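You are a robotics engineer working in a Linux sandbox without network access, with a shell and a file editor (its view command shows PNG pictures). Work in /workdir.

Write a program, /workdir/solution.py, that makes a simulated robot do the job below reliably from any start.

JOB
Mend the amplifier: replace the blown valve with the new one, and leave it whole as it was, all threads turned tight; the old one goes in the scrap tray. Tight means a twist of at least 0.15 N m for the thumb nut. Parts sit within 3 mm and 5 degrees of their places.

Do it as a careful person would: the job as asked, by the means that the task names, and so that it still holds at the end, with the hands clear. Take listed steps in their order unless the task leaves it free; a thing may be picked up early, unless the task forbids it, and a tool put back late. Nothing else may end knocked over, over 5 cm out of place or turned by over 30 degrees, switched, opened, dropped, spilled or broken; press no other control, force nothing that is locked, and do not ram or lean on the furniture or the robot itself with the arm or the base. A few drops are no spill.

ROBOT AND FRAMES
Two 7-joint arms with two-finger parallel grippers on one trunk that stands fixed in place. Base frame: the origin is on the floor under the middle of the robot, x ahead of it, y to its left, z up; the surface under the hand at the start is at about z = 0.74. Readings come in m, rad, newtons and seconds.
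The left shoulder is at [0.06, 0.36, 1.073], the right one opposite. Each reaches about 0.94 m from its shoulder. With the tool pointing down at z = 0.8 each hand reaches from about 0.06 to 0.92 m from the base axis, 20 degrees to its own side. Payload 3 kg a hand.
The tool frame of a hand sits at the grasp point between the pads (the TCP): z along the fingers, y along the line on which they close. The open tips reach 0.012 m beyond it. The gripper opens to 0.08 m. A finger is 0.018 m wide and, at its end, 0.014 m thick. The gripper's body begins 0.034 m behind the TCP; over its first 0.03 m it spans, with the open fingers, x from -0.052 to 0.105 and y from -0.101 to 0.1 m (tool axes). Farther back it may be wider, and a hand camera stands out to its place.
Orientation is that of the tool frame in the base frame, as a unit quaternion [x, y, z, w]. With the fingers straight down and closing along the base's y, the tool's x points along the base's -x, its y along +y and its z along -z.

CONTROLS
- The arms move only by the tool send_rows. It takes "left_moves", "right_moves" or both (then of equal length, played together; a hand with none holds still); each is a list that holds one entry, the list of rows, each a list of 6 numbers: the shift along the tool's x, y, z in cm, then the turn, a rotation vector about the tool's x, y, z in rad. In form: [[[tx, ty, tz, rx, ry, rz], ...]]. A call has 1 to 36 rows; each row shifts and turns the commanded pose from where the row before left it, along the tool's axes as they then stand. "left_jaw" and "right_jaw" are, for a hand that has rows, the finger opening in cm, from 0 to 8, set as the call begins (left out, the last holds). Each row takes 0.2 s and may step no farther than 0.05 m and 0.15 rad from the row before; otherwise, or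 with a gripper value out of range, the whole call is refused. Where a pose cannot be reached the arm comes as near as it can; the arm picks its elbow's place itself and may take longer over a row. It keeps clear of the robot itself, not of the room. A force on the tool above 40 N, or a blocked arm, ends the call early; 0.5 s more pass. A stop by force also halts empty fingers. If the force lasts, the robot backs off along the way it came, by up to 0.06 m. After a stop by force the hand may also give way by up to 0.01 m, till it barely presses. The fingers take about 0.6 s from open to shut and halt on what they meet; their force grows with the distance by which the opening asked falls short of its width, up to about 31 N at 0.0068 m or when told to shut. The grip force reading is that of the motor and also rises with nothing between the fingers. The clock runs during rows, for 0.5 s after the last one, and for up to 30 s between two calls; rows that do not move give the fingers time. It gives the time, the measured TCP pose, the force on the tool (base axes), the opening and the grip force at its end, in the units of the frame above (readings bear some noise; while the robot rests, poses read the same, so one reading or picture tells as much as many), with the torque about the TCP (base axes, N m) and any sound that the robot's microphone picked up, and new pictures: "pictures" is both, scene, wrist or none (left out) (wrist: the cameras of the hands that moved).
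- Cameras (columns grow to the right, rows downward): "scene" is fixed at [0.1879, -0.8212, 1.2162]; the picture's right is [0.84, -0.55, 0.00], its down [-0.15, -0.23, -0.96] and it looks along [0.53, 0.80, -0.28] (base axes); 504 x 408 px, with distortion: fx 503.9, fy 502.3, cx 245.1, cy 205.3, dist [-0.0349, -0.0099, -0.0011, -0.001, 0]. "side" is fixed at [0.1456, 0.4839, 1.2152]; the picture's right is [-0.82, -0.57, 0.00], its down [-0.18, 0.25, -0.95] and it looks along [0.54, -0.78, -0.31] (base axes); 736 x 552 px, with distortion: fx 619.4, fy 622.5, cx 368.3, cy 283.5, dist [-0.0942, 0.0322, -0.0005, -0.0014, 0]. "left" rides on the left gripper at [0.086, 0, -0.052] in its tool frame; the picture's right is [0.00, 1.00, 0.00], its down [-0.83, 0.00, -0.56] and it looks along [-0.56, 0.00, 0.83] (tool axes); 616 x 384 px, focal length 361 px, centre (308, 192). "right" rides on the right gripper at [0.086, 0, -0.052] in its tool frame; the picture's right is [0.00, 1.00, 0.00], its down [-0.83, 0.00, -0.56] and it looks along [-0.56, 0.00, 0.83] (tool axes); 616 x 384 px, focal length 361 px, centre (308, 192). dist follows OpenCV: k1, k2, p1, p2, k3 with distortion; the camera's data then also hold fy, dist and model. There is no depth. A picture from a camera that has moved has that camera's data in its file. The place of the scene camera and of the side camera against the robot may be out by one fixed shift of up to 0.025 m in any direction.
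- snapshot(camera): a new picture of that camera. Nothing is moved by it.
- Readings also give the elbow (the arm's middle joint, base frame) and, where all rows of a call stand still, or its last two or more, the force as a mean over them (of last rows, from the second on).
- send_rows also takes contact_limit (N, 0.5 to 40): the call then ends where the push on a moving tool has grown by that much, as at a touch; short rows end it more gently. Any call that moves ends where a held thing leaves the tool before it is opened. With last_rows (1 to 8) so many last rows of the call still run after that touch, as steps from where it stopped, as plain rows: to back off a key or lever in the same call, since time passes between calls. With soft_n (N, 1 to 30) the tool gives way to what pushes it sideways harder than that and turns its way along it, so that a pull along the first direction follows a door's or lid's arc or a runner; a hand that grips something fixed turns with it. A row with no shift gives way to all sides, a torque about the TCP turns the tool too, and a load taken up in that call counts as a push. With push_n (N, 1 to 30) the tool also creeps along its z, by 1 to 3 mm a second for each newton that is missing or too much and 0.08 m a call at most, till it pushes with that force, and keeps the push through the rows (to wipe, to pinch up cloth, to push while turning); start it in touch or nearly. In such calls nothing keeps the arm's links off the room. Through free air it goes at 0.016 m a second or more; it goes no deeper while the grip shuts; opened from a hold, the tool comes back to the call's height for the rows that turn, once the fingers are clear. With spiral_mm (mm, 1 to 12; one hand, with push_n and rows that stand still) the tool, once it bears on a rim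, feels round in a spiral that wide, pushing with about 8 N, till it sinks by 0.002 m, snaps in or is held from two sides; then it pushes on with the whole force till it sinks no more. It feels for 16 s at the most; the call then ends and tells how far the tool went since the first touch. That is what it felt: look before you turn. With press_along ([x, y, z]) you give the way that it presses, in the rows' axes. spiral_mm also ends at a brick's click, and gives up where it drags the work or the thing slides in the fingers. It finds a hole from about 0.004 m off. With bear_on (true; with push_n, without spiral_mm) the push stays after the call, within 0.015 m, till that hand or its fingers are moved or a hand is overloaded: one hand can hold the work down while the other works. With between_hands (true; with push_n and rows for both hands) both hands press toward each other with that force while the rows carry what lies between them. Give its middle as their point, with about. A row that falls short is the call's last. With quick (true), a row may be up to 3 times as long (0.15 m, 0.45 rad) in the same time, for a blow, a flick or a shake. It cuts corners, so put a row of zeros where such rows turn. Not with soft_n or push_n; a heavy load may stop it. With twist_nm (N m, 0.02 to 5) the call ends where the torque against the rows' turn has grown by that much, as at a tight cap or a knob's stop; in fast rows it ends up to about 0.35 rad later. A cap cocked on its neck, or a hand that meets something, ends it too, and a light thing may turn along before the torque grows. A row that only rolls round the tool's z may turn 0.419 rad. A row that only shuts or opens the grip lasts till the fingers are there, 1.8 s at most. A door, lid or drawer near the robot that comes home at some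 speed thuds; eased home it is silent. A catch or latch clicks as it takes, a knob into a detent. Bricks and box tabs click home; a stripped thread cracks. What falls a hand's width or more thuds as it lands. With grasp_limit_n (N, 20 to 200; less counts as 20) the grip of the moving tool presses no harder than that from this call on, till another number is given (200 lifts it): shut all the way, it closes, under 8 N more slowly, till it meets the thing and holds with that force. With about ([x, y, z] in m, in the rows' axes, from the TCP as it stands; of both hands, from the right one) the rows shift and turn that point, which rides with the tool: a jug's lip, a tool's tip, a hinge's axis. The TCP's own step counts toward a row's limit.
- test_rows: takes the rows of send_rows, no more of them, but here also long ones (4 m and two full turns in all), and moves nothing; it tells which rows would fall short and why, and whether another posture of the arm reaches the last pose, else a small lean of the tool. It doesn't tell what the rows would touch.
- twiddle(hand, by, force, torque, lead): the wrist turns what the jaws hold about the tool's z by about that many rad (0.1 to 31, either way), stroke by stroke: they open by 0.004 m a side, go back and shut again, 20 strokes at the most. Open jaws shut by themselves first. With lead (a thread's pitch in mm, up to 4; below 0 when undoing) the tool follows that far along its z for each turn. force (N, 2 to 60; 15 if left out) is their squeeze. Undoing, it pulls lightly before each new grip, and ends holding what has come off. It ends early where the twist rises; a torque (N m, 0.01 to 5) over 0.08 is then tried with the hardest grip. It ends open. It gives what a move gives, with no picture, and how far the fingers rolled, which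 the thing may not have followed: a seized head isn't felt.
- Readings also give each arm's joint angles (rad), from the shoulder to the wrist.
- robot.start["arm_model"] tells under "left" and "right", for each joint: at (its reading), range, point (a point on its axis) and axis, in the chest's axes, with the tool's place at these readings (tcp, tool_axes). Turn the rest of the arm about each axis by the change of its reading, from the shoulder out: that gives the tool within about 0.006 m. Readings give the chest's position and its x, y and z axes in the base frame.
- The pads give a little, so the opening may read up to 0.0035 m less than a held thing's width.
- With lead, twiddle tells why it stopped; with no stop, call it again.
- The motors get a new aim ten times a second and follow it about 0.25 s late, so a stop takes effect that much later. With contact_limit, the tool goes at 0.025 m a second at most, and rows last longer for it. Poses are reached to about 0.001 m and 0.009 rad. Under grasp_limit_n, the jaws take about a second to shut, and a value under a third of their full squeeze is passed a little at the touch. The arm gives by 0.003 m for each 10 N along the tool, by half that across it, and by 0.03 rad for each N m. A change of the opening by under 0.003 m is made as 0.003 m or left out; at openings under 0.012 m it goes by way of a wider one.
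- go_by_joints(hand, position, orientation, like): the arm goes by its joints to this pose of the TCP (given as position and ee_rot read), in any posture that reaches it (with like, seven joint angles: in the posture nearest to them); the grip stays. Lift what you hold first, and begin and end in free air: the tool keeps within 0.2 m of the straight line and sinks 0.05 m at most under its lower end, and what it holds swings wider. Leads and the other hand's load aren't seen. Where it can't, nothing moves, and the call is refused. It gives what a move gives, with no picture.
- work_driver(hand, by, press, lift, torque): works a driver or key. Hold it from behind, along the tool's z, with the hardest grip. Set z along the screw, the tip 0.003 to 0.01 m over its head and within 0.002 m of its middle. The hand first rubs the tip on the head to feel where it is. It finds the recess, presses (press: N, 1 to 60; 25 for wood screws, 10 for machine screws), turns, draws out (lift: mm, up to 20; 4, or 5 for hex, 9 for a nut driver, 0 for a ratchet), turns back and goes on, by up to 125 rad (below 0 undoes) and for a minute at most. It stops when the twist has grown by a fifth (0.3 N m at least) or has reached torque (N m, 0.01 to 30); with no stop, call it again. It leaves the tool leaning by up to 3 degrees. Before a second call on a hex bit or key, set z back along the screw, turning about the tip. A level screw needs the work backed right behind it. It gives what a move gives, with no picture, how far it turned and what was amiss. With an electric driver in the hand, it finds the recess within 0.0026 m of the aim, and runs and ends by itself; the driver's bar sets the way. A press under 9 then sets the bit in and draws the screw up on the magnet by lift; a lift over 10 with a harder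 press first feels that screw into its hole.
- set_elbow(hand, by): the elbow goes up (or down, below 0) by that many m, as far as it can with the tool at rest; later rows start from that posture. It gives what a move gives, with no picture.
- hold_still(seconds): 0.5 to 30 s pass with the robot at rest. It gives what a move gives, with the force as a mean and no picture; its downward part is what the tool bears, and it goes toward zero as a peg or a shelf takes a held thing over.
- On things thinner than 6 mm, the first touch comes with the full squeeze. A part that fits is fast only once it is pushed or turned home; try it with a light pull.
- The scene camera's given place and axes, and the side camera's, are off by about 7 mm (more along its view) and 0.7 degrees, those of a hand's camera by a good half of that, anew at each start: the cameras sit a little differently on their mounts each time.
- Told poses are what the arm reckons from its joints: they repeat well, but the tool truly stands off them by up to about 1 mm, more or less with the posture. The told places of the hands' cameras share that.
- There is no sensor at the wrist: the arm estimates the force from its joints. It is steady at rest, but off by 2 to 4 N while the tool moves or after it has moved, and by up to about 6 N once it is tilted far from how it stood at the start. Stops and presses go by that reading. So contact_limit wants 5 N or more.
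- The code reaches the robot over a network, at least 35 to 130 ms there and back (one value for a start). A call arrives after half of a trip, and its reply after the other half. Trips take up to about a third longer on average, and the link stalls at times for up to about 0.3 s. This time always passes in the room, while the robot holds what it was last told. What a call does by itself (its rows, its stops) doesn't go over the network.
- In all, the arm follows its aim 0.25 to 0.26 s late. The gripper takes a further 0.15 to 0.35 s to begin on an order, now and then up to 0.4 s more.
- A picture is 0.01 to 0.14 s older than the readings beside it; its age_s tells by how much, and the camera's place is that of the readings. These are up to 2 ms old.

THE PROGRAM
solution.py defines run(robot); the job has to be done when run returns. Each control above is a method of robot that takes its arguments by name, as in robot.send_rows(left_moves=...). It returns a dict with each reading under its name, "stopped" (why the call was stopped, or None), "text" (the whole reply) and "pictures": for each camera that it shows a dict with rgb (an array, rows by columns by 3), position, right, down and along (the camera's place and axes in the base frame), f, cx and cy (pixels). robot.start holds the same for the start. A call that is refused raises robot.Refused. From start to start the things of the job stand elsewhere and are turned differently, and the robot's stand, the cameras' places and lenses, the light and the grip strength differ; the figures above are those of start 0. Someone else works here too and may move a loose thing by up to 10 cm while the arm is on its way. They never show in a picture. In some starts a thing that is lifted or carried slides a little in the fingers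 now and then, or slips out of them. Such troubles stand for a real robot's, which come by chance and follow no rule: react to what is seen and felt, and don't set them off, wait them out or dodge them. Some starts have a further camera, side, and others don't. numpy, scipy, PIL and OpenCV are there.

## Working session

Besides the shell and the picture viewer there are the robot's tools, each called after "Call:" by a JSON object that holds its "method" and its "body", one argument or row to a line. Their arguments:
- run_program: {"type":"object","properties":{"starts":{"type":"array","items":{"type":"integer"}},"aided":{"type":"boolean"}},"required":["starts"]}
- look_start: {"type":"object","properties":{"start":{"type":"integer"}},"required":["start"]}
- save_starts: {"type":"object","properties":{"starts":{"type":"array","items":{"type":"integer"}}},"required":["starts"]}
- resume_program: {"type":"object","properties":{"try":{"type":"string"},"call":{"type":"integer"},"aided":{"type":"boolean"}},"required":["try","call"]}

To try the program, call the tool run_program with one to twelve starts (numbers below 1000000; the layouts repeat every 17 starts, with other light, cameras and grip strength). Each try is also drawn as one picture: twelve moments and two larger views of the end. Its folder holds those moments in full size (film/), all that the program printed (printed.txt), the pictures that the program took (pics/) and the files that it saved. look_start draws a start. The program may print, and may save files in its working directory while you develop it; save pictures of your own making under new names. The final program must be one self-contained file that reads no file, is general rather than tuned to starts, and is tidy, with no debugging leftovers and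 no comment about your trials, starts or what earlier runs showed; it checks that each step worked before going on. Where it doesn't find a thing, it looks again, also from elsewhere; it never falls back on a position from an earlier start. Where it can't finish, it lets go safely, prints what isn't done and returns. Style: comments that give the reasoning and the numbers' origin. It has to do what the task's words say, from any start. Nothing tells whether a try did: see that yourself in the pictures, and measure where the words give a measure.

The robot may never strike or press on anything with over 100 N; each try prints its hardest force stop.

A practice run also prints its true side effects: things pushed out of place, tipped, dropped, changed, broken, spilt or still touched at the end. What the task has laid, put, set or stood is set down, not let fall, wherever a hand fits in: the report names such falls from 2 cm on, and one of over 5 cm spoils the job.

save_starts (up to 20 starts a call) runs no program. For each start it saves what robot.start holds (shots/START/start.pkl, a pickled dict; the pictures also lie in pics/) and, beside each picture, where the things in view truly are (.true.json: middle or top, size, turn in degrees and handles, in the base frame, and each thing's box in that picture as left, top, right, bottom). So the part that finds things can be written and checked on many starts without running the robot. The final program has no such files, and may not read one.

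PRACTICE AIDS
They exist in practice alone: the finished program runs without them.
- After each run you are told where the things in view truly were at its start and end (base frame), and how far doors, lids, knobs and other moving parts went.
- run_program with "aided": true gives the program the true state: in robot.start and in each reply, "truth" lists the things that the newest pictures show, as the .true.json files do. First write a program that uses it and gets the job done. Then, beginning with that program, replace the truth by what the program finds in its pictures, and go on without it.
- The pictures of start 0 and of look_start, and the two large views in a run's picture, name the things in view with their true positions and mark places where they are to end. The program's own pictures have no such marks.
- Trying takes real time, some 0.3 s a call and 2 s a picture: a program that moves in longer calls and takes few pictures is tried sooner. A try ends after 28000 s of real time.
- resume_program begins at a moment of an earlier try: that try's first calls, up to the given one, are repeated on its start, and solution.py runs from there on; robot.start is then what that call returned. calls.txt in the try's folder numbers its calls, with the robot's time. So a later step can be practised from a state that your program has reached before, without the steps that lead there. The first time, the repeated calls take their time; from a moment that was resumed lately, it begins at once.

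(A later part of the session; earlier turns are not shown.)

```bash
cd /workdir; sed -n 830,1230p main.py
```

```text
            plate = view.project(amp(np.c_[outline(0.03, 0.15), np.full(180, CAGE_TOP)]))
            amp.score = a.score + b.score + view.sample(red(view), view.project(amp(PANEL))).mean()
            if abs(apart(a.p, b.p) - 2 * STUD_Y) < 0.015 and view.sample(dark_grey(view), plate).mean() > 0.4:
                found.append(amp)
        return sorted(found, key=lambda pose: -pose.score)

    def calibrate(self, hand):
        """Measure how the camera sits on the hand, and with that where the studs are.

        The camera is some 4 mm and 0.4 degrees off its told place, more along its view, and a
        nut's hole forgives 1 mm. Seen with the hand rolled to all sides, a nut stays put only
        with the true mounting.
        """
        top = BENCH + CAGE_TOP + NUT.height
        tops = np.array([at(self.amp(part.seat.p), top) for part in self.cage_nuts])
        sightings = []

        def misses(x):
            out = [x[:6] / [0.003, 0.003, 0.008, 0.006, 0.006, 0.006], [(apart(x[6:], x[8:]) - 2 * STUD_Y) / 0.0005]]
            for view, i, pixel in sightings:
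                view.camera = view.told.nudged(x[:6])
                out.append((view.project(at(x[6 + 2 * i:], top)) - pixel) / 0.5)
            return np.concatenate(out)

        def sight(pose):
            """Add a picture and solve anew; gives the middling miss in pixels."""
            with contextlib.suppress(Trouble):  # a picture from as near as the arm gets will do
                hand.travel(pose, jaw=0.08)
            view = hand.look()
            for i, p in enumerate(tops):
                for found in search(view, NUT, p - NUT.height * UP, 0.025, count=1):
                    found = fit([view], NUT.edges, found, (0.005, 0.005, 0.01, 0, 0, 0))
                    if found.support > 0.7:
                        sightings.append((view, i, view.project(found(NUT.height * UP))))
            if not sightings:
                raise Trouble("the cage's nuts are not where they were seen")
            x = least_squares(misses, np.r_[hand.mount, tops[:, :2].ravel()], x_scale=0.001, loss="soft_l1").x
            hand.mount, tops[:, :2] = x[:6], x[6:].reshape(2, 2)
            return 0.5 * np.median(abs(misses(x)[7:]))

        self.use(hand)
        for swing, distance in ((0, 0.26), (0.8, 0.26), (-0.8, 0.26), (0, 0.18)):
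            miss = sight(watching(tops.mean(0), self.amp.yaw + swing, distance))
        for p, swing in itertools.product(tops, (-2.1, -0.7, 0.7, 2.1)):
            if hand.distance(p) < REACH:
                miss = sight(tool(p + 0.045 * UP, hand.easy_yaw(p) + swing))
        if len(sightings) < 8 or miss > 1 or abs(apart(*tops) - 2 * STUD_Y) > 0.003:
            raise Trouble(f"the {hand.name} camera's pictures of the nuts do not agree")
        hand.amp = self.amp_frame(*tops)
        panel = self.see_panel(hand)
        hand.panel = panel and hand.amp.inv() @ panel

    def see_panel(self, hand):
        views = list(self.views(hand, hand.amp((FRONT, 0, 0.03)), hand.amp.yaw, ((0.3, 0.36, 0.8), (-0.3, 0.36, 0.8))))
        return search_panel(views, hand.amp) if len(views) == 2 else None

    def follow_amp(self, hand):
        """If the amplifier has been shifted, shift all that is known of it likewise."""
        panel = hand.panel and self.see_panel(hand)
        motion = panel and panel @ (hand.amp @ hand.panel).inv()
        if motion and max(apart(p, motion(p)) for p in hand.amp(PANEL)) > 0.002:  # less may be the pictures' noise
            for owner in (self, *self.hands):
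                owner.amp = owner.amp and motion @ owner.amp
            for part in self.parts:
                if part.seated:
                    part.pose = motion @ part.pose

    def map_bench(self):
        """Tell the bench from the drop before it; what stands on it unknown may be 0.11 m tall."""
        # Behind its edge all is bench, and a gap of up to 0.2 m in that edge is a thing on it.
        bench = np.maximum.accumulate(cv2.morphologyEx(self.bare.astype(np.uint8), cv2.MORPH_CLOSE, np.ones((1, 41))))
        self.inland = cv2.distanceTransform(bench, cv2.DIST_L2, 5) * CELL
        unknown = bench * ~self.bare * (self.distances(self.obstacles()) > 0.04)
        unknown = cv2.morphologyEx(unknown, cv2.MORPH_OPEN, np.ones((5, 5)))[::3, ::3] > 0
        x, y = self.X[::3, ::3][unknown], self.Y[::3, ::3][unknown]
        self.clutter = np.vstack([np.c_[x, y, np.full(len(x), BENCH + z)] for z in (0.03, 0.07, 0.11)])

    def cells(self, points):
        cells = np.round((points[:, :2] - [self.X[0, 0], self.Y[0, 0]]) / CELL).astype(int)
        return tuple(np.clip(cells, 0, np.array(self.X.shape) - 1).T)

    def distances(self, points):
        """Each cell's level distance from the nearest of the points."""
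        empty = np.ones(self.X.shape, np.uint8)
        empty[self.cells(points)] = 0
        return cv2.distanceTransform(empty, cv2.DIST_L2, 5) * CELL

    def free_spot(self, part, holder=None):
        """Bare bench near a part's seat, in reach, away from the edge, and with room for the gripper."""
        home = self.amp(part.seat.p)
        waiting = [other for other in self.parts if other.spot and other is not part]
        # The cage is off the amplifier only while its own nuts lie still, so it is not in the gripper's way there.
        solids = [o.solid * [1, 1, 0] if o is self.cage and part in self.cage_nuts else o.solid for o in waiting]
        points = np.vstack([self.obstacles(part), self.clutter, *(o.spot(solid) for o, solid in zip(waiting, solids))])
        room = np.minimum(cv2.distanceTransform(self.bare.astype(np.uint8), cv2.DIST_L2, 5) * CELL, self.inland - 0.03)
        room = np.minimum(room, self.distances(points) - 0.005)
        if part is self.cage:  # so tall a thing must leave the gripper's half width free round the others
            others = [self.tray.pose.p, self.spare.pose.p, *(o.spot.p for o in waiting if o not in self.cage_nuts)]
            room = np.minimum(room, self.distances(np.array(others)) - 0.105)
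        ranges = {hand: np.hypot(self.X - hand.shoulder[0], self.Y - hand.shoulder[1]) for hand in self.hands}
        fitters = [hand for hand in self.hands if hand is self.nearest(home) or hand.amp and hand.distance(home) < REACH]
        stretch = np.maximum(np.min([ranges[hand] for hand in fitters], 0), ranges.get(holder, 0))
        open_ = (np.minimum(*ranges.values()) > NEAR) & (stretch < REACH + 0.025 * (part is not self.cage))
        tall = self.distances(points[points[:, 2] > BENCH + 0.045])  # from what reaches up to the gripper's body
        body = block(0.2, 0.056, 0) if part is self.retainer else block(0.08, 0.08, 0)
        choices = []
        for yaw in self.amp.yaw + (np.arange(-1, 3) * PI / 4 if part.face.period else np.zeros(1)):
            margin = least_under(room, part.solid, yaw)
            merit = np.minimum(margin, 0.025) - 0.1 * np.hypot(self.X - home[0], self.Y - home[1]) - 0.002 * abs(yaw)
            # Someone may move it farther off, or up to something tall.
            merit -= 0.5 * np.maximum(stretch - (REACH - 0.07), 0)
            merit -= 0.3 * np.maximum(0.08 - least_under(tall, body, yaw), 0) * (part is not self.cage)
            merit += 0.2 * np.minimum(self.inland, 0.15) * (part in self.nuts)  # a nut that slips may roll
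            fits = open_ & (margin > 0.005) & (tall > 0.055)
            choices += [(merit[i, j], self.X[i, j], self.Y[i, j], yaw) for i, j in 2 * np.argwhere(fits[::2, ::2])]
        best = None
        for merit, x, y, yaw in sorted(choices, reverse=True):
            if best and merit < best.merit:
                break
            spot = Pose((x, y, BENCH), rz(yaw))
            hand = holder or self.nearest(spot.p, home)
            free = np.array([self.grip_room(hand, spot @ part.holds[0].turned(a), part, points) > 0.01 for a in part.yaws])
            # A nut is best gripped twice, crosswise.
            spot.merit = merit - 0.05 * (part in self.nuts and not any(free & np.roll(free, len(free) // 4)))
            if any(free) and (not best or spot.merit > best.merit):
                best = spot
        if not best:
            raise Trouble(f"there is no room for the {part.name}")
        return best

    def plan_spots(self):
        """Whichever part chooses first may crowd out the others, so several orders are compared."""
        plans = []
        for order in itertools.permutations(([self.cage], [self.retainer], self.nuts)):
            for part in self.parts:
                part.spot = None
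            with contextlib.suppress(Trouble):
                for part in itertools.chain(*order, [self.retainer, self.retainer_nut]):  # these two reckon with the cage
                    part.spot = self.free_spot(part)
                plans.append({part: part.spot for part in self.parts if part.spot})
        if not plans:
            raise Trouble("there is no room on the bench for the parts")
        for part, spot in max(plans, key=lambda plan: sum(spot.merit for spot in plan.values())).items():
            part.spot = spot

    def carry(self, hand, goal):
        """Take a load to a pose by a way that stays over the bench, so that a slip cannot end on the floor."""
        def over_bench(a, b):
            return self.inland[self.cells(np.linspace(a[:2], b[:2], 20))].min() > 0.04

        start, via = hand.aim.p, None
        if not over_bench(start, goal.p):
            corners = sorted(zip(self.X[::4, ::4].flat, self.Y[::4, ::4].flat), key=lambda p: apart(start, p) + apart(p, goal.p))
            via = next((p for p in corners[:400] if over_bench(start, p) and over_bench(p, goal.p)), None)
        hand.travel(goal, via=via)

    def prepare(self):
        self.survey()
        near, far = sorted(self.hands, key=lambda hand: hand.distance(self.amp.p))
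        self.calibrate(near)
        self.amp = near.amp
        for part in self.parts:
            if part.seated:
                part.pose = self.amp @ part.seat
        if min(far.distance(part.pose.p) for part in self.cage_nuts) < REACH:
            with contextlib.suppress(Trouble):  # the nearer hand may well do it alone
                self.calibrate(far)
        self.map_bench()
        self.plan_spots()

    # -- finding a part

    def sight(self, view, part, radius):
        """The part's pose in a picture, within radius of where it was, or None."""
        was = part.pose
        if not part.face:
            found = search_spare(view, was.p, radius) if part is self.spare and was.p[2] < BENCH + 0.03 else []
            found += [f for f in [upright_valve(view, was)] if f.support > 0.55]  # the hand may shade the holder
            return Pose(found[0].p, was.R) if found else None
        if part.face.period:
            return search_oblong(view, part.face, was, radius)
        found = self.search_part(view, part, was.p, radius)
        if found:
            part.face = found[0].face
        return found[0] if found else None

    def search_part(self, view, part, centre, radius):
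        """Which way up a loose nut lies is only sure from close by, where it is looked at last."""
        if part not in self.nuts:
            return search(view, part.face, centre, radius)
        found = [pose for face in ((NUT,) if part.seated else (NUT, UPTURNED)) for pose in search(view, face, centre, radius)
                 if not self.is_other_nut(part, pose)]
        return sorted(found, key=lambda pose: 0.07 * (pose.face is UPTURNED) - pose.support)

    def is_other_nut(self, part, pose):
        return part in self.nuts and any(n is not part and apart(pose.p, n.pose.p) < 0.015 for n in self.nuts)

    def watch(self, hand, target, yaw, distance, slant=None):
        """A picture of the target from this far, or from as much farther as keeps the gripper clear."""
        points = np.vstack([self.obstacles(), self.clutter])
        slant = slant or (0.36 if hand.load else 0.59)  # a load covers the picture's middle
        while hand.clearance(watching(target, yaw, distance, slant), 0.08, points) < 0.02:
            distance += 0.02
        hand.travel(watching(target, yaw, distance, slant), jaw=None if hand.load else 0.08)
        return hand.look()

    def views(self, hand, target, yaw, stands):
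        """Pictures from those of the stands (a swing round the target, a distance) that are in reach."""
        for swing, *stand in stands:
            with contextlib.suppress(Trouble):
                yield self.watch(hand, target, yaw + swing, *stand)

    def locate(self, hand, part, yaw):
        """Look where the part was; failing that from higher up, and then from other sides."""
        stands = (0, 0.33), *((swing, 0.4) for swing in (0, 1.2, -1.2, 2.4, -2.4))
        for view, radius in zip(self.views(hand, part.pose(part.top * UP), yaw, stands), (0.04, 0.16, 0.2, 0.2, 0.3, 0.3)):
            found = self.sight(view, part, radius)
            if found:
                part.pose = found
                return
        part.lost = part is not self.tray
        raise Trouble(f"the {part.name} is not to be found")

    def triangulate(self, hand, part, target, distance, radius, heights):
        """The part's pose by pictures from three sides, wherever among these heights it stands, or None."""
        stands = [(swing, distance) for swing in (0, 0.9, -0.9, 1.8, -1.8, 2.7)]
        views = list(itertools.islice(self.views(hand, target, hand.easy_yaw(target), stands), 3))
        found = []
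        for centre in (at(target, z) for z in heights if views):
            guesses = [pose for view in views for pose in self.search_part(view, part, centre, radius)[:2]] if part.face else []
            for edges, guess in [(pose.face.edges, pose) for pose in guesses] if part.face else [(valve_edges, Pose(centre))]:
                found.append(fit(views, edges, guess, (0.005, 0.005, 0.005, 0.05, 0.05, 0.05), reaches=(8, 5, 3, 2)))
        return max((f for f in found if f.support > 0.55 and not self.is_other_nut(part, f)), key=lambda f: f.support, default=None)

    def find_fallen(self, hand, part):
        """Find a part that has slipped, at whatever height it came to rest."""
        was = part.pose
        for distance, radius in ((0.33, 0.08), (0.42, 0.25)):
            pose = self.triangulate(hand, part, at(was.p, BENCH + 0.05), distance, radius, np.arange(BENCH, was.p[2] + 0.005, 0.008))
            if pose and part in self.nuts:  # from afar, one that lies boss up passes for an upright one 4 mm lower
                pose = self.triangulate(hand, part, pose.p, 0.17, 0.012, pose.p[2] + np.array([-0.004, 0, 0.004])) or pose
            if pose:
                # The views give the height to 2 mm; what it may lie on gives it exactly.
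                floors = BENCH + np.array([0, TRAY_FLOOR, CHASSIS_TOP, CAGE_TOP, part.seat.p[2]])
                floor = floors[abs(floors - pose.p[2]).argmin()]
                period = part.face.period if part.face else 0
                part.pose = Pose(at(pose.p, floor if abs(floor - pose.p[2]) < 0.003 else max(pose.p[2], BENCH)),
                                 rz(was.yaw + (wrap(pose.yaw - was.yaw, period) if period else 0)))
                # A nut that has dropped over its stud may have caught the thread.
                part.seated = part in self.nuts and np.linalg.norm(hand.amp(part.seat(THREAD * UP)) - pose.p) < 0.004
                part.lost, part.risen = False, THREAD
                return
        raise Trouble(f"the {part.name} fell and is not to be found")

    # -- taking and putting

    def hand_for(self, part, goal):
        """The hand that holds a part, or else the one that best reaches it and its goal."""
        if self.active.load:
            return self.active
        if part.lost:
            self.find_fallen(self.use(self.nearest(part.pose.p, goal.p)), part)
        return self.use(self.nearest(part.pose.p, goal.p))

    def take(self, part, goal):
        """Get a part into a hand, from wherever it is by now; gives that hand."""
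        hand = self.hand_for(part, goal)
        if hand.load:
            return hand
        if not part.seated:
            self.fetch(hand, part, goal)
            if hand.pose.tilt > 0.1:
                self.set_down(hand, part)
                raise Trouble(f"the {part.name} lay too close to something for an upright grip")
            if part.face is UPTURNED:
                self.turn_over(hand, part)
                raise Trouble(f"the {part.name} lay upside down")
        elif part in self.nuts:
            self.unscrew(hand, part)
        else:
            self.take_off_seat(hand, part)
        return hand

    def fetch(self, hand, part, goal):
        """Pick up a loose part, in a grip that also suits its goal."""
        for _ in range(3):
            self.locate(hand, part, (part.pose @ self.choose_grip(hand, part, part.pose)).yaw)
            if part is self.spare:
                self.read_mark(hand, part)
            grip = self.choose_grip(hand, part, part.pose, part.pose.turned(PI / 2) if part in self.nuts else goal)
            self.hover(hand, part, grip)
            found = self.sight(hand.look(), part, 0.012)
            if found:  # or else it has been moved meanwhile
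                part.pose = found
                if self.close_on(hand, part, grip) and (part not in self.nuts or self.grip_across(hand, part, grip)):
                    return self.lift(hand, part)
        part.lost = True
        raise Trouble(f"could not pick up the {part.name}")

    def grip_across(self, hand, part, grip):
        """Take the nut anew from the side: the pads centre it to 0.3 mm, a picture along them only to 1.5 mm."""
        grip = grip.turned(PI / 2)
        if grip.tilt > 0.1 or self.grip_room(hand, part.pose @ grip, part, self.obstacles(part)) < 0.004:
            return True
        self.release(hand, part, part.pose)
        self.hover(hand, part, grip)
        return self.close_on(hand, part, grip)

    def turn_over(self, giver, part):
        """Right a nut that is held boss up: the other hand takes it from its far side and stands it on the bench.

        The hands meet level and crosswise, midway between the shoulders, over the amplifier's
        front, and so high that the wrists (0.11 m thick) clear all that stands there.
        """
        taker = next(hand for hand in self.hands if hand is not giver)
        part.spot = self.free_spot(part, taker)
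        meeting = np.array([self.amp.p[0] - 0.15, 0, BENCH + 0.35])
        starts = {hand: tool(meeting + [0, 0.22 * hand.side, 0], yaw) for hand, yaw in zip(self.hands, (0, PI / 2))}
        level = {hand: Pose(meeting, turn([-hand.side * PI / 2, 0, 0]) @ starts[hand].R) for hand in self.hands}
        self.carry(giver, starts[giver])
        taker.travel(starts[taker], jaw=part.jaw)
        try:
            for hand in (giver, taker):
                hand.move(level[hand].ahead(-0.06 * (hand is taker)), exact=True)
            self.check_hold(giver, part)
            grip = Pose((giver.pose @ part.held).p, level[taker].R)
            taker.move(grip.ahead(-0.03), 0.01, exact=True)
            taker.send(taker.line(taker.aim, grip, 0.004), contact_limit=8)
            if abs(taker.grip(0) - part.width) > 0.003:
                taker.grip(part.jaw)
                raise Trouble(f"the other hand did not get hold of the {part.name}")
            giver.load, self.active, part.face = None, taker, NUT
            giver.grip(part.jaw)
            self.note_hold(taker, part, taker.pose @ part.holds[0].inv())
        finally:
            for hand in sorted(self.hands, key=lambda hand: bool(hand.load)):
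                hand.move(hand.aim.ahead(-0.06), 0.015)
                hand.move(starts[hand])
        self.set_down(self.use(taker), part)

    def take_off_seat(self, hand, part):
        part.pose = Pose(hand.amp(part.seat.p), part.pose.R)
        grip = self.choose_grip(hand, part, part.pose)
        self.hover(hand, part, grip)
        if not self.close_on(hand, part, grip):
            raise Trouble(f"could not take hold of the {part.name}")
        self.lift(hand, part)

    @staticmethod
    def hover(hand, part, grip):
        hand.travel(part.pose @ grip.level(part.top + 0.04), jaw=part.jaw)

    def close_on(self, hand, part, grip):
        """From just above the part: go down, shut the fingers, and tell whether they hold it."""
        grip = part.pose @ grip
        hand.move(grip.level(hand.aim.p[2]), jaw=part.jaw, exact=True)
        if hand.lower(grip, step=0.008, limit=8) < 0.003 and abs(hand.grip(0) - part.width) < 0.003:
            part.pose = Pose(hand.pose(hand.pose.inv()(part.pose.p) * [1, 0, 1]), part.pose.R)  # drawn to the pads' middle
            return True
        hand.grip(part.jaw)
        hand.move(hand.aim.raised(0.05), 0.015)
        return False

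    def note_hold(self, hand, part, pose):
        """Look how a part that has just been gripped, at about this pose, sits in the fingers."""
        view = hand.look()
        # One picture cannot tell a shift along the pads from one in height: a nut's height is the less sure.
        play = (0, 0, 0.002, 0, 0, 0) if part in self.nuts else (0.003, 0.001, 0, 0, 0, 0.02)
        part.held = hand.pose.inv() @ fit([view], part.edges, hand.pose, play, hand.pose.inv() @ pose, (12, 6, 3, 2))
        part.first_held, part.first_seen = part.held, self.seen_in_hand(view, hand, part)
        hand.load, part.pose, part.seated = part, None, False

    def lift(self, hand, part):
        """Raise the gripped part: slowly while it is on a stud or in a hole."""
        stood, seated, z = part.pose, part.seated, hand.pose.p[2]
        self.note_hold(hand, part, stood)
        hand.send(hand.line(hand.aim, hand.aim.raised(0.014), 0.002))
        if hand.pose.p[2] - z < 0.008:
            hand.send(hand.line(hand.aim, hand.aim.level(z), 0.002))
            self.release(hand, part, stood, seated)
            raise Trouble(f"the {part.name} does not come up")
        hand.move(hand.aim.level(z + part.clear), 0.015)

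    @staticmethod
    def seen_in_hand(view, hand, part, slides=(0,)):
        """A part that hangs from the pads slides straight down; of fits that are about as good, the nearest is taken."""
        fits = [fit([view], part.edges, hand.pose.ahead(z), (0.0002, 0.0005, 0.004, 0.01, 0.01, 0.01), part.held, (6, 3, 2))
                for z in slides]
        best = max(fits, key=lambda pose: pose.support - 10 * np.linalg.norm(pose.p - hand.pose(part.held.p)))
        pose = hand.pose.inv() @ best
        pose.support = best.support
        return pose

    def check_hold(self, hand, part):
        """Look how the part sits by now, and tell whether that is plain; the model's own errors cancel out."""
        seen = self.seen_in_hand(hand.look(past_load=False), hand, part, 0.002 * np.arange(-1, 9))
        part.held = seen @ part.first_seen.inv() @ part.first_held
        return seen.support > 0.5 * part.first_seen.support

    @staticmethod
    def release(hand, part, pose, seated=False):
```

```bash
cd /workdir; sed -n 1230,1600p main.py
```

```text
    def release(hand, part, pose, seated=False):
        hand.load, part.pose, part.seated = None, pose, seated
        hand.grip(part.jaw)
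        hand.move(hand.aim.raised(0.045), 0.015)

    def put_aside(self, part):
        self.set_down(self.take(part, part.spot), part)

    def set_down(self, hand, part):
        """Stand the held part on its spot, and see that it stands there."""
        try:
            spot = part.spot @ self.choose_grip(hand, part, part.spot, holds=[part.held.inv()]) @ part.held
            self.carry(hand, (spot @ part.held.inv()).raised(0.03))
            self.check_hold(hand, part)
            goal = spot @ part.held.inv()
            hand.move(goal.raised(0.018), 0.01)
            if hand.lower(goal, 0.008) > 0.01:
                raise Trouble(f"something lies where the {part.name} was to wait")
        except Trouble:  # the next attempt is made elsewhere
            self.bare &= self.distances(part.spot.p[None]) > 0.04
            part.spot = self.free_spot(part, hand)
            raise
        self.release(hand, part, spot)
        if not self.sight(hand.look(), part, 0.012):
            self.locate(hand, part, goal.yaw)

    def bring_over_seat(self, hand, part, height):
        """Hold the part this high over its seat; gives the tool's pose with the part seated."""
        seat = hand.amp @ part.seat
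        if part in self.nuts:
            seat = seat.turned(hand.easy_yaw(seat.p) - (seat @ part.held.inv()).yaw)
        self.carry(hand, (seat @ part.held.inv()).raised(max(height + 0.01, part.clear)))
        self.check_hold(hand, part)
        goal = seat @ part.held.inv()
        if part.clear > height + 0.02:
            hand.move(goal.raised(part.clear))
            if hand.lower(goal.raised(height + 0.004), step=0.01, limit=8) > 0.01:
                raise Trouble(f"the {part.name} meets something on its way down")
            self.check_hold(hand, part)
            goal = seat @ part.held.inv()
        hand.move(goal.raised(height), 0.01, exact=True)
        return goal

    def put_back(self, part):
        """The retainer or the cage, over its studs and down to its seat."""
        hand = self.take(part, self.amp @ part.seat)
        for _ in range(2):
            goal = self.bring_over_seat(hand, part, 0.014)
            high = hand.lower(goal, 0.005)
            if high > 0.003:  # it rests on the tip of a stud
                hand.push(6, spiral_mm=3)
                high = hand.lower(Pose(at(hand.aim.p, goal.p[2]), hand.aim.R), 0.005)
            if high < 0.003:
                return self.release(hand, part, hand.amp @ part.seat, seated=True)
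            hand.move(hand.aim.raised(0.015), 0.005)
        raise Trouble(f"the {part.name} does not go down onto its seat")

    # -- threads

    def straddle(self, hand, part):
        """Bring the open fingers round a nut on its stud."""
        part.pose = (hand.amp @ part.seat).raised(part.risen)
        grip = tool(part.pose(NUT.height * UP), hand.easy_yaw(part.pose.p))
        hand.travel(grip.raised(0.045), jaw=part.jaw, exact=True)
        if not self.sight(hand.look(), part, 0.01):
            part.lost = part.risen >= THREAD  # if it only rested there, it may have fallen off
            raise Trouble(f"the {part.name} is not on its stud")
        if hand.lower(grip, step=0.008, limit=8) > 0.003:
            raise Trouble(f"the fingers do not get round the {part.name}")

    @staticmethod
    def regrip(hand, part, way):
        """Open, wind the wrist back for a stroke that does up (way 1) or undoes (-1), and shut."""
        hand.grip(part.jaw)
        top = hand.amp(part.seat.p) + (part.risen + NUT.height) * UP
        hand.send(hand.line(hand.aim, tool(top, hand.aim.yaw), 0.005), free=True)
        # The left arm's last joint counts the other way round.
        wind = -hand.side * (WRIST_MIDDLE - hand.read("joint angles")[6]) - way * STROKE / 2
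        hand.send(hand.rolls(wind) or [[0] * 6], free=True)
        if abs(hand.grip(0) - part.width) > 0.003:
            raise Trouble(f"the {part.name} is not between the fingers")

    @staticmethod
    def stroke(hand, part, way):
        """Turn the gripped nut and follow it along its thread."""
        risen = np.clip(part.risen - way * STROKE / (2 * PI) * PITCH, 0, THREAD + 0.0005)
        half = hand.rolls(way * STROKE / 2)
        if hand.send(half + [[0, 0, 100 * (part.risen - risen), 0, 0, 0]] + half)["stopped"]:
            raise Trouble(f"the hand met something while it turned the {part.name}")
        part.risen = risen

    @staticmethod
    def comes_away(hand):
        """Pull by 3 mm, which is 10 N on a thing that is fast."""
        z = hand.pose.p[2]
        hand.shift(0.003)
        if hand.pose.p[2] - z < 0.0013:
            hand.shift(-0.003)
            return False
        hand.shift(0.002)
        if hand.pose.p[2] - z > 0.003:
            return True
        hand.shift(-0.005)
        return False

    def unscrew(self, hand, part):
        self.straddle(hand, part)
        for _ in range(16):  # twice what the thread takes
            self.regrip(hand, part, -1)
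            self.stroke(hand, part, -1)
            if part.risen > 0.7 * THREAD and self.comes_away(hand):
                part.pose, part.seated = Pose(at(part.pose.p, hand.pose.p[2] - NUT.height)), False
                return self.lift(hand, part)
        raise Trouble(f"the {part.name} does not come off")

    def put_on_stud(self, hand, part):
        """Bring the nut down over its stud's plain tip, till it rests on the thread."""
        rest = (hand.amp @ part.seat).raised(THREAD)
        for _ in range(2):
            goal = self.bring_over_seat(hand, part, 0.014).raised(THREAD)
            high = hand.lower(goal, 0.003, step=0.001)
            if high > 0.002:  # it stands on the stud's tip
                hand.push(6, spiral_mm=3)
                high = hand.pose.p[2] - goal.p[2]
            if abs(high) < 0.002:
                break
            hand.move(hand.aim.raised(0.012), 0.005)
        else:
            raise Trouble(f"the {part.name} does not go onto its stud")
        if not self.check_hold(hand, part) or abs(hand.pose(part.held.p)[2] - rest.p[2]) > 0.002:
            raise Trouble(f"the stud has pushed the {part.name} aside")
        hand.load, part.pose, part.seated, part.risen = None, rest, True, THREAD

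    def start_thread(self, hand, part):
        """Turn the nut till a pull does not lift it."""
        for _ in range(4):
            self.regrip(hand, part, 1)
            hand.shift(-0.0015)  # some 5 N, to make the thread catch
            self.stroke(hand, part, 1)
            hand.shift(0.0015)
            if not self.comes_away(hand):
                return
            hand.shift(-0.005)
            part.risen = THREAD
        part.seated = False  # it is to be taken up and put on anew
        raise Trouble(f"the thread of the {part.name} does not catch")

    def do_up(self, part):
        seat = self.amp @ part.seat
        hand = self.hand_for(part, seat)
        if part.seated:
            self.straddle(hand, part)
        else:
            self.put_on_stud(self.take(part, seat), part)
        if part.risen >= THREAD:
            self.start_thread(hand, part)
        for _ in range(4):
            # The rest of the thread and one stroke more: on the seated nut the pads slide at about
            # 0.23 N m, so that stroke leaves it tight and cannot strip it.
            for _ in range(1 + math.ceil(part.risen / PITCH * 2 * PI / STROKE)):
                self.regrip(hand, part, 1)
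                self.stroke(hand, part, 1)
            hand.grip(part.jaw)
            hand.move(tool(hand.amp(part.seat(NUT.height * UP)), hand.easy_yaw(seat.p)))
            reply = hand.call("twiddle", hand=hand.name, by=2, force=15, torque=0.16, lead=1000 * PITCH)
            hand.aim = hand.pose
            if "twist" in (reply["stopped"] or ""):
                break
        else:
            self.doubts.append(f"the {part.name} was not felt to get tight")
        self.release(hand, part, seat, seated=True)

    # -- valves

    def pick_blown(self):
        """The leaflet says that the valve with the white top is the blown one."""
        hand = self.use(self.nearest(self.amp.p))
        stands = (0, 0.2), (0.5, 0.2), (-0.5, 0.2)
        for view in self.views(hand, hand.amp((0, 0, VALVE_SEAT + DOME[2])), hand.amp.yaw, stands):
            light = [dome_light(view, hand.amp @ part.seat) for part in (self.old, self.good)]
            if max(light) > 1.6 * min(light):
                if light[1] > light[0]:
                    self.old.seat, self.good.seat = self.good.seat, self.old.seat
                self.old.pose, self.good.pose = hand.amp @ self.old.seat, hand.amp @ self.good.seat
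                self.spare.seat = self.old.seat
                return
        raise Trouble("neither valve has a whiter top than the other")

    def laying_poses(self, hand, part):
        """Tool poses that have a valve aslant with its foot on the tray's floor, the best first.

        The gripper is too thick to lay it flat. At 48 degrees it still clears the rim by 6 mm,
        and the valve's middle, 32 mm from its base's edge, is only 18 mm above where it will lie.
        """
        tray, points, lean = self.tray.pose, np.vstack([self.obstacles(self.tray), self.clutter]), math.radians(48)
        middle = tray((0, 0, TRAY_FLOOR + 0.032 * math.cos(lean) + BASE_R * math.sin(lean)))
        outward = hand.bearing(tray.p)
        poses = []
        for swing in np.radians(np.arange(0, 360, 15)):
            way = tray.yaw + swing
            pose = tool((0, 0, 0), way + PI, lean)
            pose.p = middle + rz(way) @ [0.012, 0, 0] - pose(part.held((0, 0, 0.046)))  # it settles backward
            room = min(0.062 - 0.032 * abs(math.cos(swing)), 0.052 - 0.032 * abs(math.sin(swing))) - BASE_R
            gap = hand.clearance(pose, part.jaw, points)
            if gap > 0.005:
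                poses.append((min(gap, 0.025) + room - 0.012 * abs(wrap(way - outward)), pose))
        return [pose for _, pose in sorted(poses, key=lambda x: -x[0])]

    def scrap_old(self):
        if not self.active.load:
            self.locate(self.use(self.nearest(self.tray.pose.p)), self.tray, 0)
        self.lay_in_tray(self.take(self.old, self.tray.pose), self.old)

    def lay_in_tray(self, hand, part):
        self.check_hold(hand, part)
        self.locate(hand, self.tray, hand.easy_yaw(self.tray.pose.p) - 1.5 * hand.side)
        allowed = 0.008
        for pose in self.laying_poses(hand, part):
            upright, above = tool(at(pose.p, BENCH + 0.3), pose.yaw), pose.raised(0.14)
            hand.travel(upright)
            if not hand.in_reach(hand.line(hand.aim, above, 0.045) + hand.line(above, pose, 0.045)):
                continue
            hand.move(above)
            hand.lower(pose.raised(0.09), step=0.01, limit=8)
            there = search_oblong(hand.look(), TRAY, self.tray.pose, 0.012, slide=0)  # too little shows for more
            if there:
                hand.lower(pose.raised(0.015), step=0.01, limit=8)
            down = there and hand.lower(pose, 0.01) < allowed
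            if down:
                hand.load = None
                hand.grip(part.jaw)
            hand.move(above, 0.025)
            hand.move(upright)
            if down:
                return
            if not there:
                raise Trouble("the tray has been moved")
            allowed = min(allowed + 0.006, 0.02)
        raise Trouble(f"the {part.name} does not get down to the tray's floor")

    def check_tray(self):
        """A valve that lies in the tray hides over a quarter of its red floor."""
        hand = self.use(self.nearest(self.tray.pose.p))
        self.locate(hand, self.tray, hand.easy_yaw(self.tray.pose.p))
        view = hand.look()
        if view.sample(red(view), view.project(self.tray.pose(block(0.1, 0.08, 0) + TRAY_FLOOR * UP))).mean() > 0.88:
            self.doubts.append("the blown valve is not to be seen in the tray")

    def read_mark(self, hand, part):
        """Give the valve's pose the yaw of its mark, read at last from straight in front of it."""
        base, yaw = part.pose((0, 0, 0.025)), hand.amp.yaw
        for _ in range(3):
            for view in self.views(hand, base, yaw, [(swing, 0.22) for swing in (0, 1.3, -1.3, 2.6, -2.6)]):
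                pose = upright_valve(view, part.pose)
                mark = mark_yaw(view, pose) if pose.support > 0.4 else None
                if mark is not None:
                    break
            else:
                break
            part.pose, yaw = Pose(pose.p, rz(mark)), mark
            if abs(wrap(mark - hand.aim.yaw)) < 0.35:
                return
        raise Trouble(f"the mark of the {part.name} is not to be seen")

    def push_home(self, hand):
        """Push harder step by step till the pins snap in, or at last hold against a pull."""
        if any("snap" in hand.push(force)["text"] for force in (12, 18, 24, 30)):
            hand.push(1, 1.0)
            return True
        reply = hand.send(hand.line(hand.aim, hand.aim.raised(-0.014), 0.002), contact_limit=34)
        hand.push(1, 2.0)
        return "snap" in reply["text"] or not self.comes_away(hand)

    def plug_in(self, hand, part):
        for _ in range(2):
            goal = self.bring_over_seat(hand, part, 0.02)
            high = hand.lower(goal, 0.002)
            if high > 0.005:  # the spigot stands on the socket
                hand.push(8, spiral_mm=4)
                high = hand.pose.p[2] - goal.p[2]
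            if high < 0.005 and self.push_home(hand):
                return self.release(hand, part, hand.amp @ part.seat, seated=True)
            hand.move(hand.aim.level(goal.p[2] + 0.022), 0.004)
        raise Trouble(f"the {part.name} does not go home")

    def fit_spare(self):
        """The key lets the valve in up to 12 degrees askew; 5 are allowed, so over 3 it is set anew."""
        part = self.spare
        for allowed in np.radians([3, 3, 5]):
            if not part.seated or abs(wrap(part.pose.yaw - self.amp.yaw)) > allowed:
                self.plug_in(self.take(part, self.amp @ part.seat), part)
            self.read_mark(self.active, part)
            if abs(wrap(part.pose.yaw - self.amp.yaw)) < allowed:
                return
        raise Trouble(f"the mark of the {part.name} does not face the front")

    # -- all of it

    def steps(self):
        return [("find the parts", self.prepare),
                *((f"take off the {part.name}", functools.partial(self.put_aside, part))
                  for part in (*self.cage_nuts, self.cage, self.retainer_nut, self.retainer)),
                ("tell which valve is blown", self.pick_blown),
                ("lay the blown valve in the tray", self.scrap_old),
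                ("see that it lies there", self.check_tray),
                ("fit the new valve", self.fit_spare),
                ("put the retainer back", functools.partial(self.put_back, self.retainer)),
                ("do up the retainer's nut", functools.partial(self.do_up, self.retainer_nut)),
                ("put the cage back", functools.partial(self.put_back, self.cage)),
                *((f"do up the {part.name}", functools.partial(self.do_up, part)) for part in self.cage_nuts)]

    def back_off(self):
        """Get the working hand out of whatever it was at."""
        hand = self.active
        hand.aim = hand.pose
        if not hand.load:
            hand.grip(min(max(hand.read("opening") + 0.015, 0.04), 0.08))
        hand.send(hand.line(hand.aim, hand.aim.raised(0.05), 0.01), free=True)
        return hand

    def attempt(self, step):
        """A step goes on from the state that it finds, so after a mishap it is just taken up again."""
        mishap = None
        for _ in range(TRIES):
            try:
                if mishap:
                    hand = self.back_off()
                    if not isinstance(mishap, Slipped):
                        if hand.load and hand.load.spot:  # a fresh grip may help, and the view is freed
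                            self.set_down(hand, hand.load)
                        self.follow_amp(hand)
                return step()
            except self.failures as failure:
                mishap = failure
        raise mishap

    def let_go_safely(self):
        """Put down what is still held: on its spot, or a valve in the tray, where it cannot roll away."""
        hand = self.active
        for _ in range(3):
            with contextlib.suppress(*self.failures):
                if self.back_off().load:
                    (self.set_down if hand.load.spot else self.lay_in_tray)(hand, hand.load)
        if hand.load:  # failing that, on whatever is below, but not in mid-air
            if hand.send(hand.line(hand.aim, hand.aim.level(BENCH), 0.01), contact_limit=8)["stopped"]:
                self.release(hand, hand.load, hand.pose @ hand.load.held)

    def stand_clear(self):
        for hand in self.hands:
            hand.travel(hand.rest)


def run(robot):
    job = Job(robot)
    steps = job.steps()
    try:
        while steps:
            job.attempt(steps[0][1])
            del steps[0]
        print("The new valve is in, and the amplifier is closed and tight.")
    except job.failures as failure:
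        print(f"Stopped: {failure}. Not done: {'; '.join(name for name, _ in steps)}.")
        with contextlib.suppress(*job.failures):
            job.let_go_safely()
    for doubt in job.doubts:
        print(f"Not done: {doubt}.")
    with contextlib.suppress(*job.failures):
        job.stand_clear()
```

```bash
cd /workdir; cat wrap.py; cat rep.sh lg.sh; cat t21.py; ls runs | tail -30
```

```text
"""dev only: logs calls, saves pictures and truth"""
import sys,pickle,traceback,inspect,time,math
import numpy as np, cv2
import main
DROP=0
class Proxy:
    def __init__(s,robot):
        s.r=robot; s.start=robot.start; s.Refused=robot.Refused; s.n=0; s.log=open('log.txt','w',buffering=1); s.job=None; s.truth=[]; s.t=0; s.calls=0; s.q=None; s.k=0; s.dropped=-1; s.rng=np.random.default_rng(int(1e6*abs(robot.start['left_position'][0]*robot.start['right_position'][1]))+int(time.time())%1000)
    def where(s):
        out=[]; f=sys._getframe(2)
        while f:
            if f.f_code.co_filename.endswith('main.py') and f.f_code.co_name not in('call','send','run','<lambda>','<genexpr>'): out.append(f.f_code.co_name)
            f=f.f_back
        return '>'.join(out[::-1])
    def drop(s,name,w,kw):
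        "stress test: let go of the load in mid-carry"
        if not DROP or name!='send_rows' or not('carry' in w or w.endswith('lift>move')) or s.dropped==s.k: return
        h='left' if 'left_moves' in kw else 'right'; hh=[x for x in s.job.hands if x.name==h][0]; part=hh.load; rows=kw[h+'_moves'][0]
        if not part or not part.face or len(rows)<2 or s.rng.random()>DROP*(0.4 if 'lift' in w else 1): return
        s.dropped=s.k; k=int(s.rng.integers(0,len(rows))); go=lambda r,**o:s.r.send_rows(**{h+'_moves':[r]},**o)
        if k: go(rows[:k]); s.calls+=1
        go(rows[k:k+3],**{h+'_jaw':100*part.width+0.5}); s.calls+=1
        rep=dict(go([[0]*6],**{h+'_jaw':0})); rep['stopped']='the held thing left the tool'
        T=[t for t in rep.get('truth') or [] if t['name']==kind(part)]
        print('    DROP',part.name,rep[h+'_position'],w[-22:],[(t['centre'],t['tilt']) for t in T],file=s.log)
        return rep
    def __getattr__(s,name):
        def f(**kw):
            s.calls+=1; w=s.where()
            try: rep=s.drop(name,w,kw) or getattr(s.r,name)(**kw)
            except s.Refused as x: print(f'#{s.calls} REFUSED',w,name,x,kw.get('position'),file=s.log); raise
            if name=='test_rows':
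                if 'every row' not in rep['text']: print(f'#{s.calls} REACH',w,rep['text'][:200],file=s.log)
                return rep
            s.t=rep.get('t',s.t)
            if name=='snapshot':
                cam=kw['camera']; p=dict(rep['pictures'][cam]); s.truth=rep.get('truth') or []
                p['png']=cv2.imencode('.png',p.pop('rgb'))[1]; p['truth']=s.truth; p['where']=w; p['t']=s.t; p['call']=s.calls
                if cam in('left','right'):
                    h=[h for h in s.job.hands if h.name==cam][0]
                    p.update(tcp=h.pose.p,R=h.pose.R,opening=h.read('opening'),hand=cam,mount=h.mount,load=h.load and h.load.name,held=h.load and (h.load.held.p,h.load.held.R),amp=h.amp and (h.amp.p,h.amp.R))
                fn=f"p{s.n:03d}_{cam}_{'-'.join(w.split('>')[:-1][-2:])}.pkl"; s.n+=1
                pickle.dump(p,open(fn,'wb')); print(f'#{s.calls} t={s.t:.0f} PIC {fn}',file=s.log)
                return rep
            h=kw.get('hand') or ('left' if 'left_moves' in kw else 'right'); g=lambda k:rep.get(f'{h}_{k}')
            P=main.Pose(g('position'),main.Rotation.from_quat(g('ee_rot')).as_matrix())
            ex=' | '.join(l for l in rep['text'].split('\n') if not l.startswith(('left','right','chest','t:','stops so')))
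            ex=ex.replace("the force on the tool changed by as much as was asked; the commanded pose now lies on the row's line, as far along as the tool got",'touch')
            o=' '.join(f"{k.split('_')[-1] if 'jaw' in k else k}={round(v,2) if isinstance(v,float) else v}" for k,v in kw.items() if not k.endswith('moves') and k!='hand')
            print(f"#{s.calls} t={s.t:.0f} {h[0]} {w} {o or ''} p={g('position')} yaw={P.yaw:.3f} q7={g('joint angles')[6]:.2f} q={','.join(f'{x:.1f}' for x in g('joint angles')[:6])} el={g('elbow')[2]:.2f} F={g('ft_force')} Tz={g('torque')[2]} o={g('opening')} g={g('finger_force')} {ex[:300]}",file=s.log)
            if 'do_up' in w and (name=='twiddle' or w.endswith('stroke')):
                T=[t for t in rep.get('truth') or [] if t['name']=='thumb nut']
                if T: t=min(T,key=lambda t:np.linalg.norm(t['centre']-P.p)); print('    NUT',t['centre'],t['yaw'],t['tilt'],file=s.log)
            hh=[x for x in s.job.hands if x.name==h][0]; part=hh.load
            T=[t for t in rep.get('truth') or [] if part and t['name']==kind(part)]
            if T:
                t=min(T,key=lambda t:np.linalg.norm(t['centre']-P.p)); q=P.inv()(np.array(t['centre']))*1e3; tilt=t['tilt']-math.degrees(P.tilt)
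                if s.q is None or s.q[0] is not part.first_held: s.q=(part.first_held,q,tilt)
                elif np.linalg.norm(q-s.q[1])>2.2 or abs(tilt-s.q[2])>2.5:
                    print(f'    SLID {part.name} #{s.calls} {w[-40:]} z={P.p[2]:.3f} d={(q-s.q[1]).round(1).tolist()} tilt {s.q[2]:.0f}->{tilt:.0f} o={g("opening")}',file=s.log); s.q=(part.first_held,q,tilt)
            return rep
        return f
KIND={'nut':'thumb nut','cage':'valve cage','retainer':'valve retainer','blown valve':'blown valve','new valve':'valve','scrap tray':'scrap tray'}
def kind(part): return KIND['nut' if part.name.endswith('nut') else part.name]
def compare(px,part,pose):
    hz={'thumb nut':.007,'valve cage':.0745,'valve retainer':.004,'valve':.046,'blown valve':.046,'scrap tray':.0175}[kind(part)]
    c=pose((0,0,hz)); T=[t for t in px.truth if t['name']==kind(part)]
    out=f'{part.name} at {c.round(4).tolist()} yaw {math.degrees(pose.yaw):.1f} tilt {math.degrees(pose.tilt):.1f}'
    if T:
        t=min(T,key=lambda t:np.linalg.norm(t['centre']-c)); out+=f" ERR {((c-t['centre'])*1e3).round(1).tolist()} yaw {main.wrap(math.degrees(pose.yaw)-t['yaw']-90,360):.1f} truetilt {t['tilt']}"
    return out
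def attach(px):
    J=main.Job; say=lambda *a:print('   ',*a,file=px.log)
    def after(name,fn):
        if not hasattr(J,name): return
        raw=J.__dict__[name]; st=isinstance(raw,staticmethod); old=raw.__func__ if st else raw
        def new(*a,**k):
            r=old(*a,**k)
            try: fn(r,*(a if st else a[1:]),**k)
            except Exception: traceback.print_exc(file=px.log)
            return r
        setattr(J,name,staticmethod(new) if st else new)
    init=J.__init__
    def newinit(s,robot): px.job=s; init(s,robot)
    J.__init__=newinit
    after('sight',lambda r,view,part,*a,**k:say('SIGHT',compare(px,part,r)+(' UPTURNED' if part.face is main.UPTURNED else '') if r else f'{part.name} none; truth '+str([(t['centre'],t['tilt']) for t in px.truth if t['name']==kind(part)])))
    def held(tag):
        def f(r,hand,part,*a,**k):
            d=part.held@part.first_held.inv()
            say(tag,r,compare(px,part,hand.pose@part.held),f'sup0 {part.first_seen.support:.2f} slid',(d.p*1e3).round(1).tolist(),np.degrees(main.Pose().turn_to(d)).round(1).tolist())
        return f
    sih=J.__dict__['seen_in_hand'].__func__
    def newsih(view,hand,part,*a):
        r=sih(view,hand,part,*a)
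        if not hand.load: say('HOLD',compare(px,part,hand.pose@part.held),f'sup0 {r.support:.2f}')
        return r
    J.seen_in_hand=staticmethod(newsih)
    after('check_tray',lambda r:say('NOTE tray',px.job.doubts,[(t['centre'],t['tilt']) for t in px.truth if t['name'] in('blown valve','scrap tray')]))
    after('see_panel',lambda r,hand:say('PANEL',r and (((hand.amp.inv()@r).p*1e3).round(1).tolist(),round(math.degrees(r.yaw-hand.amp.yaw),2),round(float(r.support),2),round(float(r.score),2))))
    after('check_hold',held('CHECK'))
    after('find_fallen',lambda r,hand,part:say('FALLEN',compare(px,part,part.pose)))
    after('read_mark',lambda r,hand,part:say('MARK',compare(px,part,part.pose)))
    after('calibrate',lambda r,hand:say('CAL',hand.name,(hand.mount*1e3).round(1).tolist(),hand.amp.p.round(4).tolist(),round(math.degrees(hand.amp.yaw),2),[t['centre'] for t in px.truth if t['name']=='valve cage']))
    after('free_spot',lambda r,part,*a:say('SPOT',part.name,r.p.round(3).tolist(),round(r.yaw,2)))
    oldatt=J.attempt
    def attempt(s,step):
        C=lambda p:p and main.Pose(p.p,p.R)
        st=dict(hands=[dict(mount=h.mount,amp=C(h.amp),panel=C(h.panel)) for h in s.hands],job=dict(amp=C(s.amp),bare=s.bare,inland=s.inland,clutter=s.clutter),
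                parts=[dict(pose=C(p.pose),seat=C(p.seat),spot=C(p.spot),seated=p.seated,risen=p.risen,lost=p.lost) for p in s.parts],active=s.hands.index(s.active),k=px.k)
        pickle.dump(st,open(f'state{px.k:02d}.st','wb')); say('STEP',px.k,s.steps()[px.k%15][0],'after call',px.calls); px.k+=1
        return oldatt(s,step)
    J.attempt=attempt
    oldinit=Exception.__init__
    def tinit(s,*a): oldinit(s,*a); say('TROUBLE',*a)
    main.Trouble.__init__=main.Slipped.__init__=tinit
def resume(robot,path):
    "go on from a saved step"
    st=pickle.load(open(path,'rb')); init=main.Job.__init__; steps=main.Job.steps; first=[True]
    def newinit(s,robot):
        init(s,robot); s.__dict__.update(st['job']); s.active=s.hands[st['active']]; robot.k=st['k']
        for o,d in zip(s.hands+s.parts,st['hands']+st['parts']): o.__dict__.update(d)
    def newsteps(s):
        k=st['k'] if first[0] else 0; first[0]=False; return steps(s)[k:]
    main.Job.__init__=newinit; main.Job.steps=newsteps; run(robot)
def run(robot):
    px=Proxy(robot); attach(px); t0=time.process_time()
    try: main.run(px)
    except Exception: traceback.print_exc(file=px.log); print(traceback.format_exc()[-300:])
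    print(f'cpu {time.process_time()-t0:.0f}',file=px.log)
    try:
        for c in('scene',): px.snapshot(camera=c)
    except Exception: pass
#!/bin/bash
# rep.sh RUN : troubles of each start
for d in $(ls -d runs/$1_start* | sort -V); do echo "== ${d#runs/} $(grep -c '^#' $d/log.txt) calls"; grep -E "^    (DROP|TROUBLE|SLID|FALLEN|NOTE)|none;|REFUSED|CHECK False|passed its limit|crack|Error|heard: (thud|[^sp])" $d/log.txt | sed -E 's/ (yaw=|q7=|q=|el=|Tz=|g=)[^ ]*//g; s/; the commanded.*//; s/ \(the readings.*//' | cut -c1-${2:-210} | head -${3:-14}; done
#!/bin/bash
# lg.sh RUN_START from to [width]
awk -v a=$2 -v b=$3 '/^#/{n=substr($1,2)+0} n>=a&&n<=b' runs/$1/log.txt | sed -E 's/attempt>//; s/ (el=|Tz=|q=)[^ ]*//g; s/; the commanded.*//; s/ \(the readings.*//' | cut -c1-${4:-230}
from dev import *
import sys,time,os
class R: 
    Refused=KeyError
    start={f'{h}_{k}':v for h in('left','right') for k,v in (('position',[0,0,1]),('ee_rot',[0,1,0,0]))}
def build(run):
    j=Job(R()); X,Y=j.X,j.Y
    fs=sorted(glob.glob(f'runs/{run}/p00*survey.pkl')); acc=np.zeros((*X.shape,3)); wsum=np.zeros(X.shape)
    for f in fs:
        v=masked(f); j.bare|=bare_bench(v,X,Y)
        px=v.project(np.stack([X,Y,0*X+BENCH],-1)); w=v.sample(v.usable,px)/(0.003+(X-v.camera.p[0])**2+(Y-v.camera.p[1])**2)**4
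        acc+=v.sample(v.rgb,px)*w[...,None]; wsum+=w
    if not os.path.exists(f'v/b{run}.pkl'):
        best={}
        for f in fs:
            v=masked(f); m=at(v.tool.p+[0.15,0,0],BENCH)
            for key,found in (('a',j.search_amp(v,m,0.35)),('t',[t for t in search(v,TRAY,m,0.35) if t.score>0.55]),('s',search_spare(v,m,0.35))):
                if found and (key not in best or found[0].score>best[key].score): best[key]=found[0]
        pickle.dump({k:Pose(p.p,p.R) for k,p in best.items()},open(f'v/b{run}.pkl','wb'))
    b=pickle.load(open(f'v/b{run}.pkl','rb')); j.amp,j.tray.pose,j.spare.pose=b['a'],b['t'],b['s']; j.holder.pose=j.spare.pose.level(BENCH)
    for p in j.parts:
        if p.seated: p.pose=j.amp@p.seat
    for h in j.hands:
        if min(h.distance(p.pose.p) for p in j.cage_nuts)<REACH: h.amp=j.amp
    j.map_bench()
    return j,(acc/np.maximum(wsum,1e-9)[...,None])[:,:,::-1].astype(np.uint8).copy()
def draw(run,k=2.5):
    j,im=build(run); im=cv2.resize(im,None,fx=k,fy=k)
    P=lambda p:(int((p[1]+0.7)*200*k),int((p[0]-0.2)*200*k))
    for m,c in ((j.inland>0,(0,255,0)),(j.bare,(255,255,255))):
        b=cv2.resize(m.astype(np.uint8),None,fx=k,fy=k,interpolation=0); cv2.drawContours(im,cv2.findContours(b,cv2.RETR_LIST,cv2.CHAIN_APPROX_NONE)[0],-1,c,1)
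    for p in j.clutter: cv2.circle(im,P(p),1,(255,0,255),-1)
    for h in j.hands: cv2.circle(im,P(h.shoulder),int(REACH*200*k),(255,0,0) if h.side>0 else (0,0,255),1)
    t0=time.time()
    try:
        j.plan_spots()
        for p in (j.retainer,*j.nuts,j.cage):
            h=j.nearest(p.pose.p,p.spot.p)
            cv2.polylines(im,[cv2.convexHull(np.array([P(q) for q in p.spot(p.solid)]))],True,(255,0,0) if h.side>0 else (0,0,255),2); cv2.line(im,P(p.pose.p),P(p.spot.p),(255,255,0),1)
        print(run,j.nplans if hasattr(j,"nplans") else "",[h.name for h in j.hands if h.amp],round(time.time()-t0,1),[round(apart(p.pose.p,p.spot.p),2) for p in (j.cage,j.retainer,*j.nuts)],[round(float(p.spot.merit),3) for p in (j.cage,j.retainer,*j.nuts)])
    except Trouble as x: print(run,x)
    im=im[::-1,::-1][:,int(40*k):int(250*k)].copy(); cv2.putText(im,run,(5,20),0,0.6,(0,255,255),2); return im
if __name__=='__main__':
    grid([draw(r,1.9) for r in sys.argv[1:]],4)
026_start5
026_start8
026_start9
027_start10
028_start10
029_start10
030_start100
030_start101
030_start102
030_start103
030_start104
030_start105
030_start106
030_start107
030_start108
030_start109
030_start110
030_start111
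031_start0
031_start1
031_start10
031_start11
031_start2
031_start3
031_start4
031_start5
031_start6
031_start7
031_start8
031_start9
```

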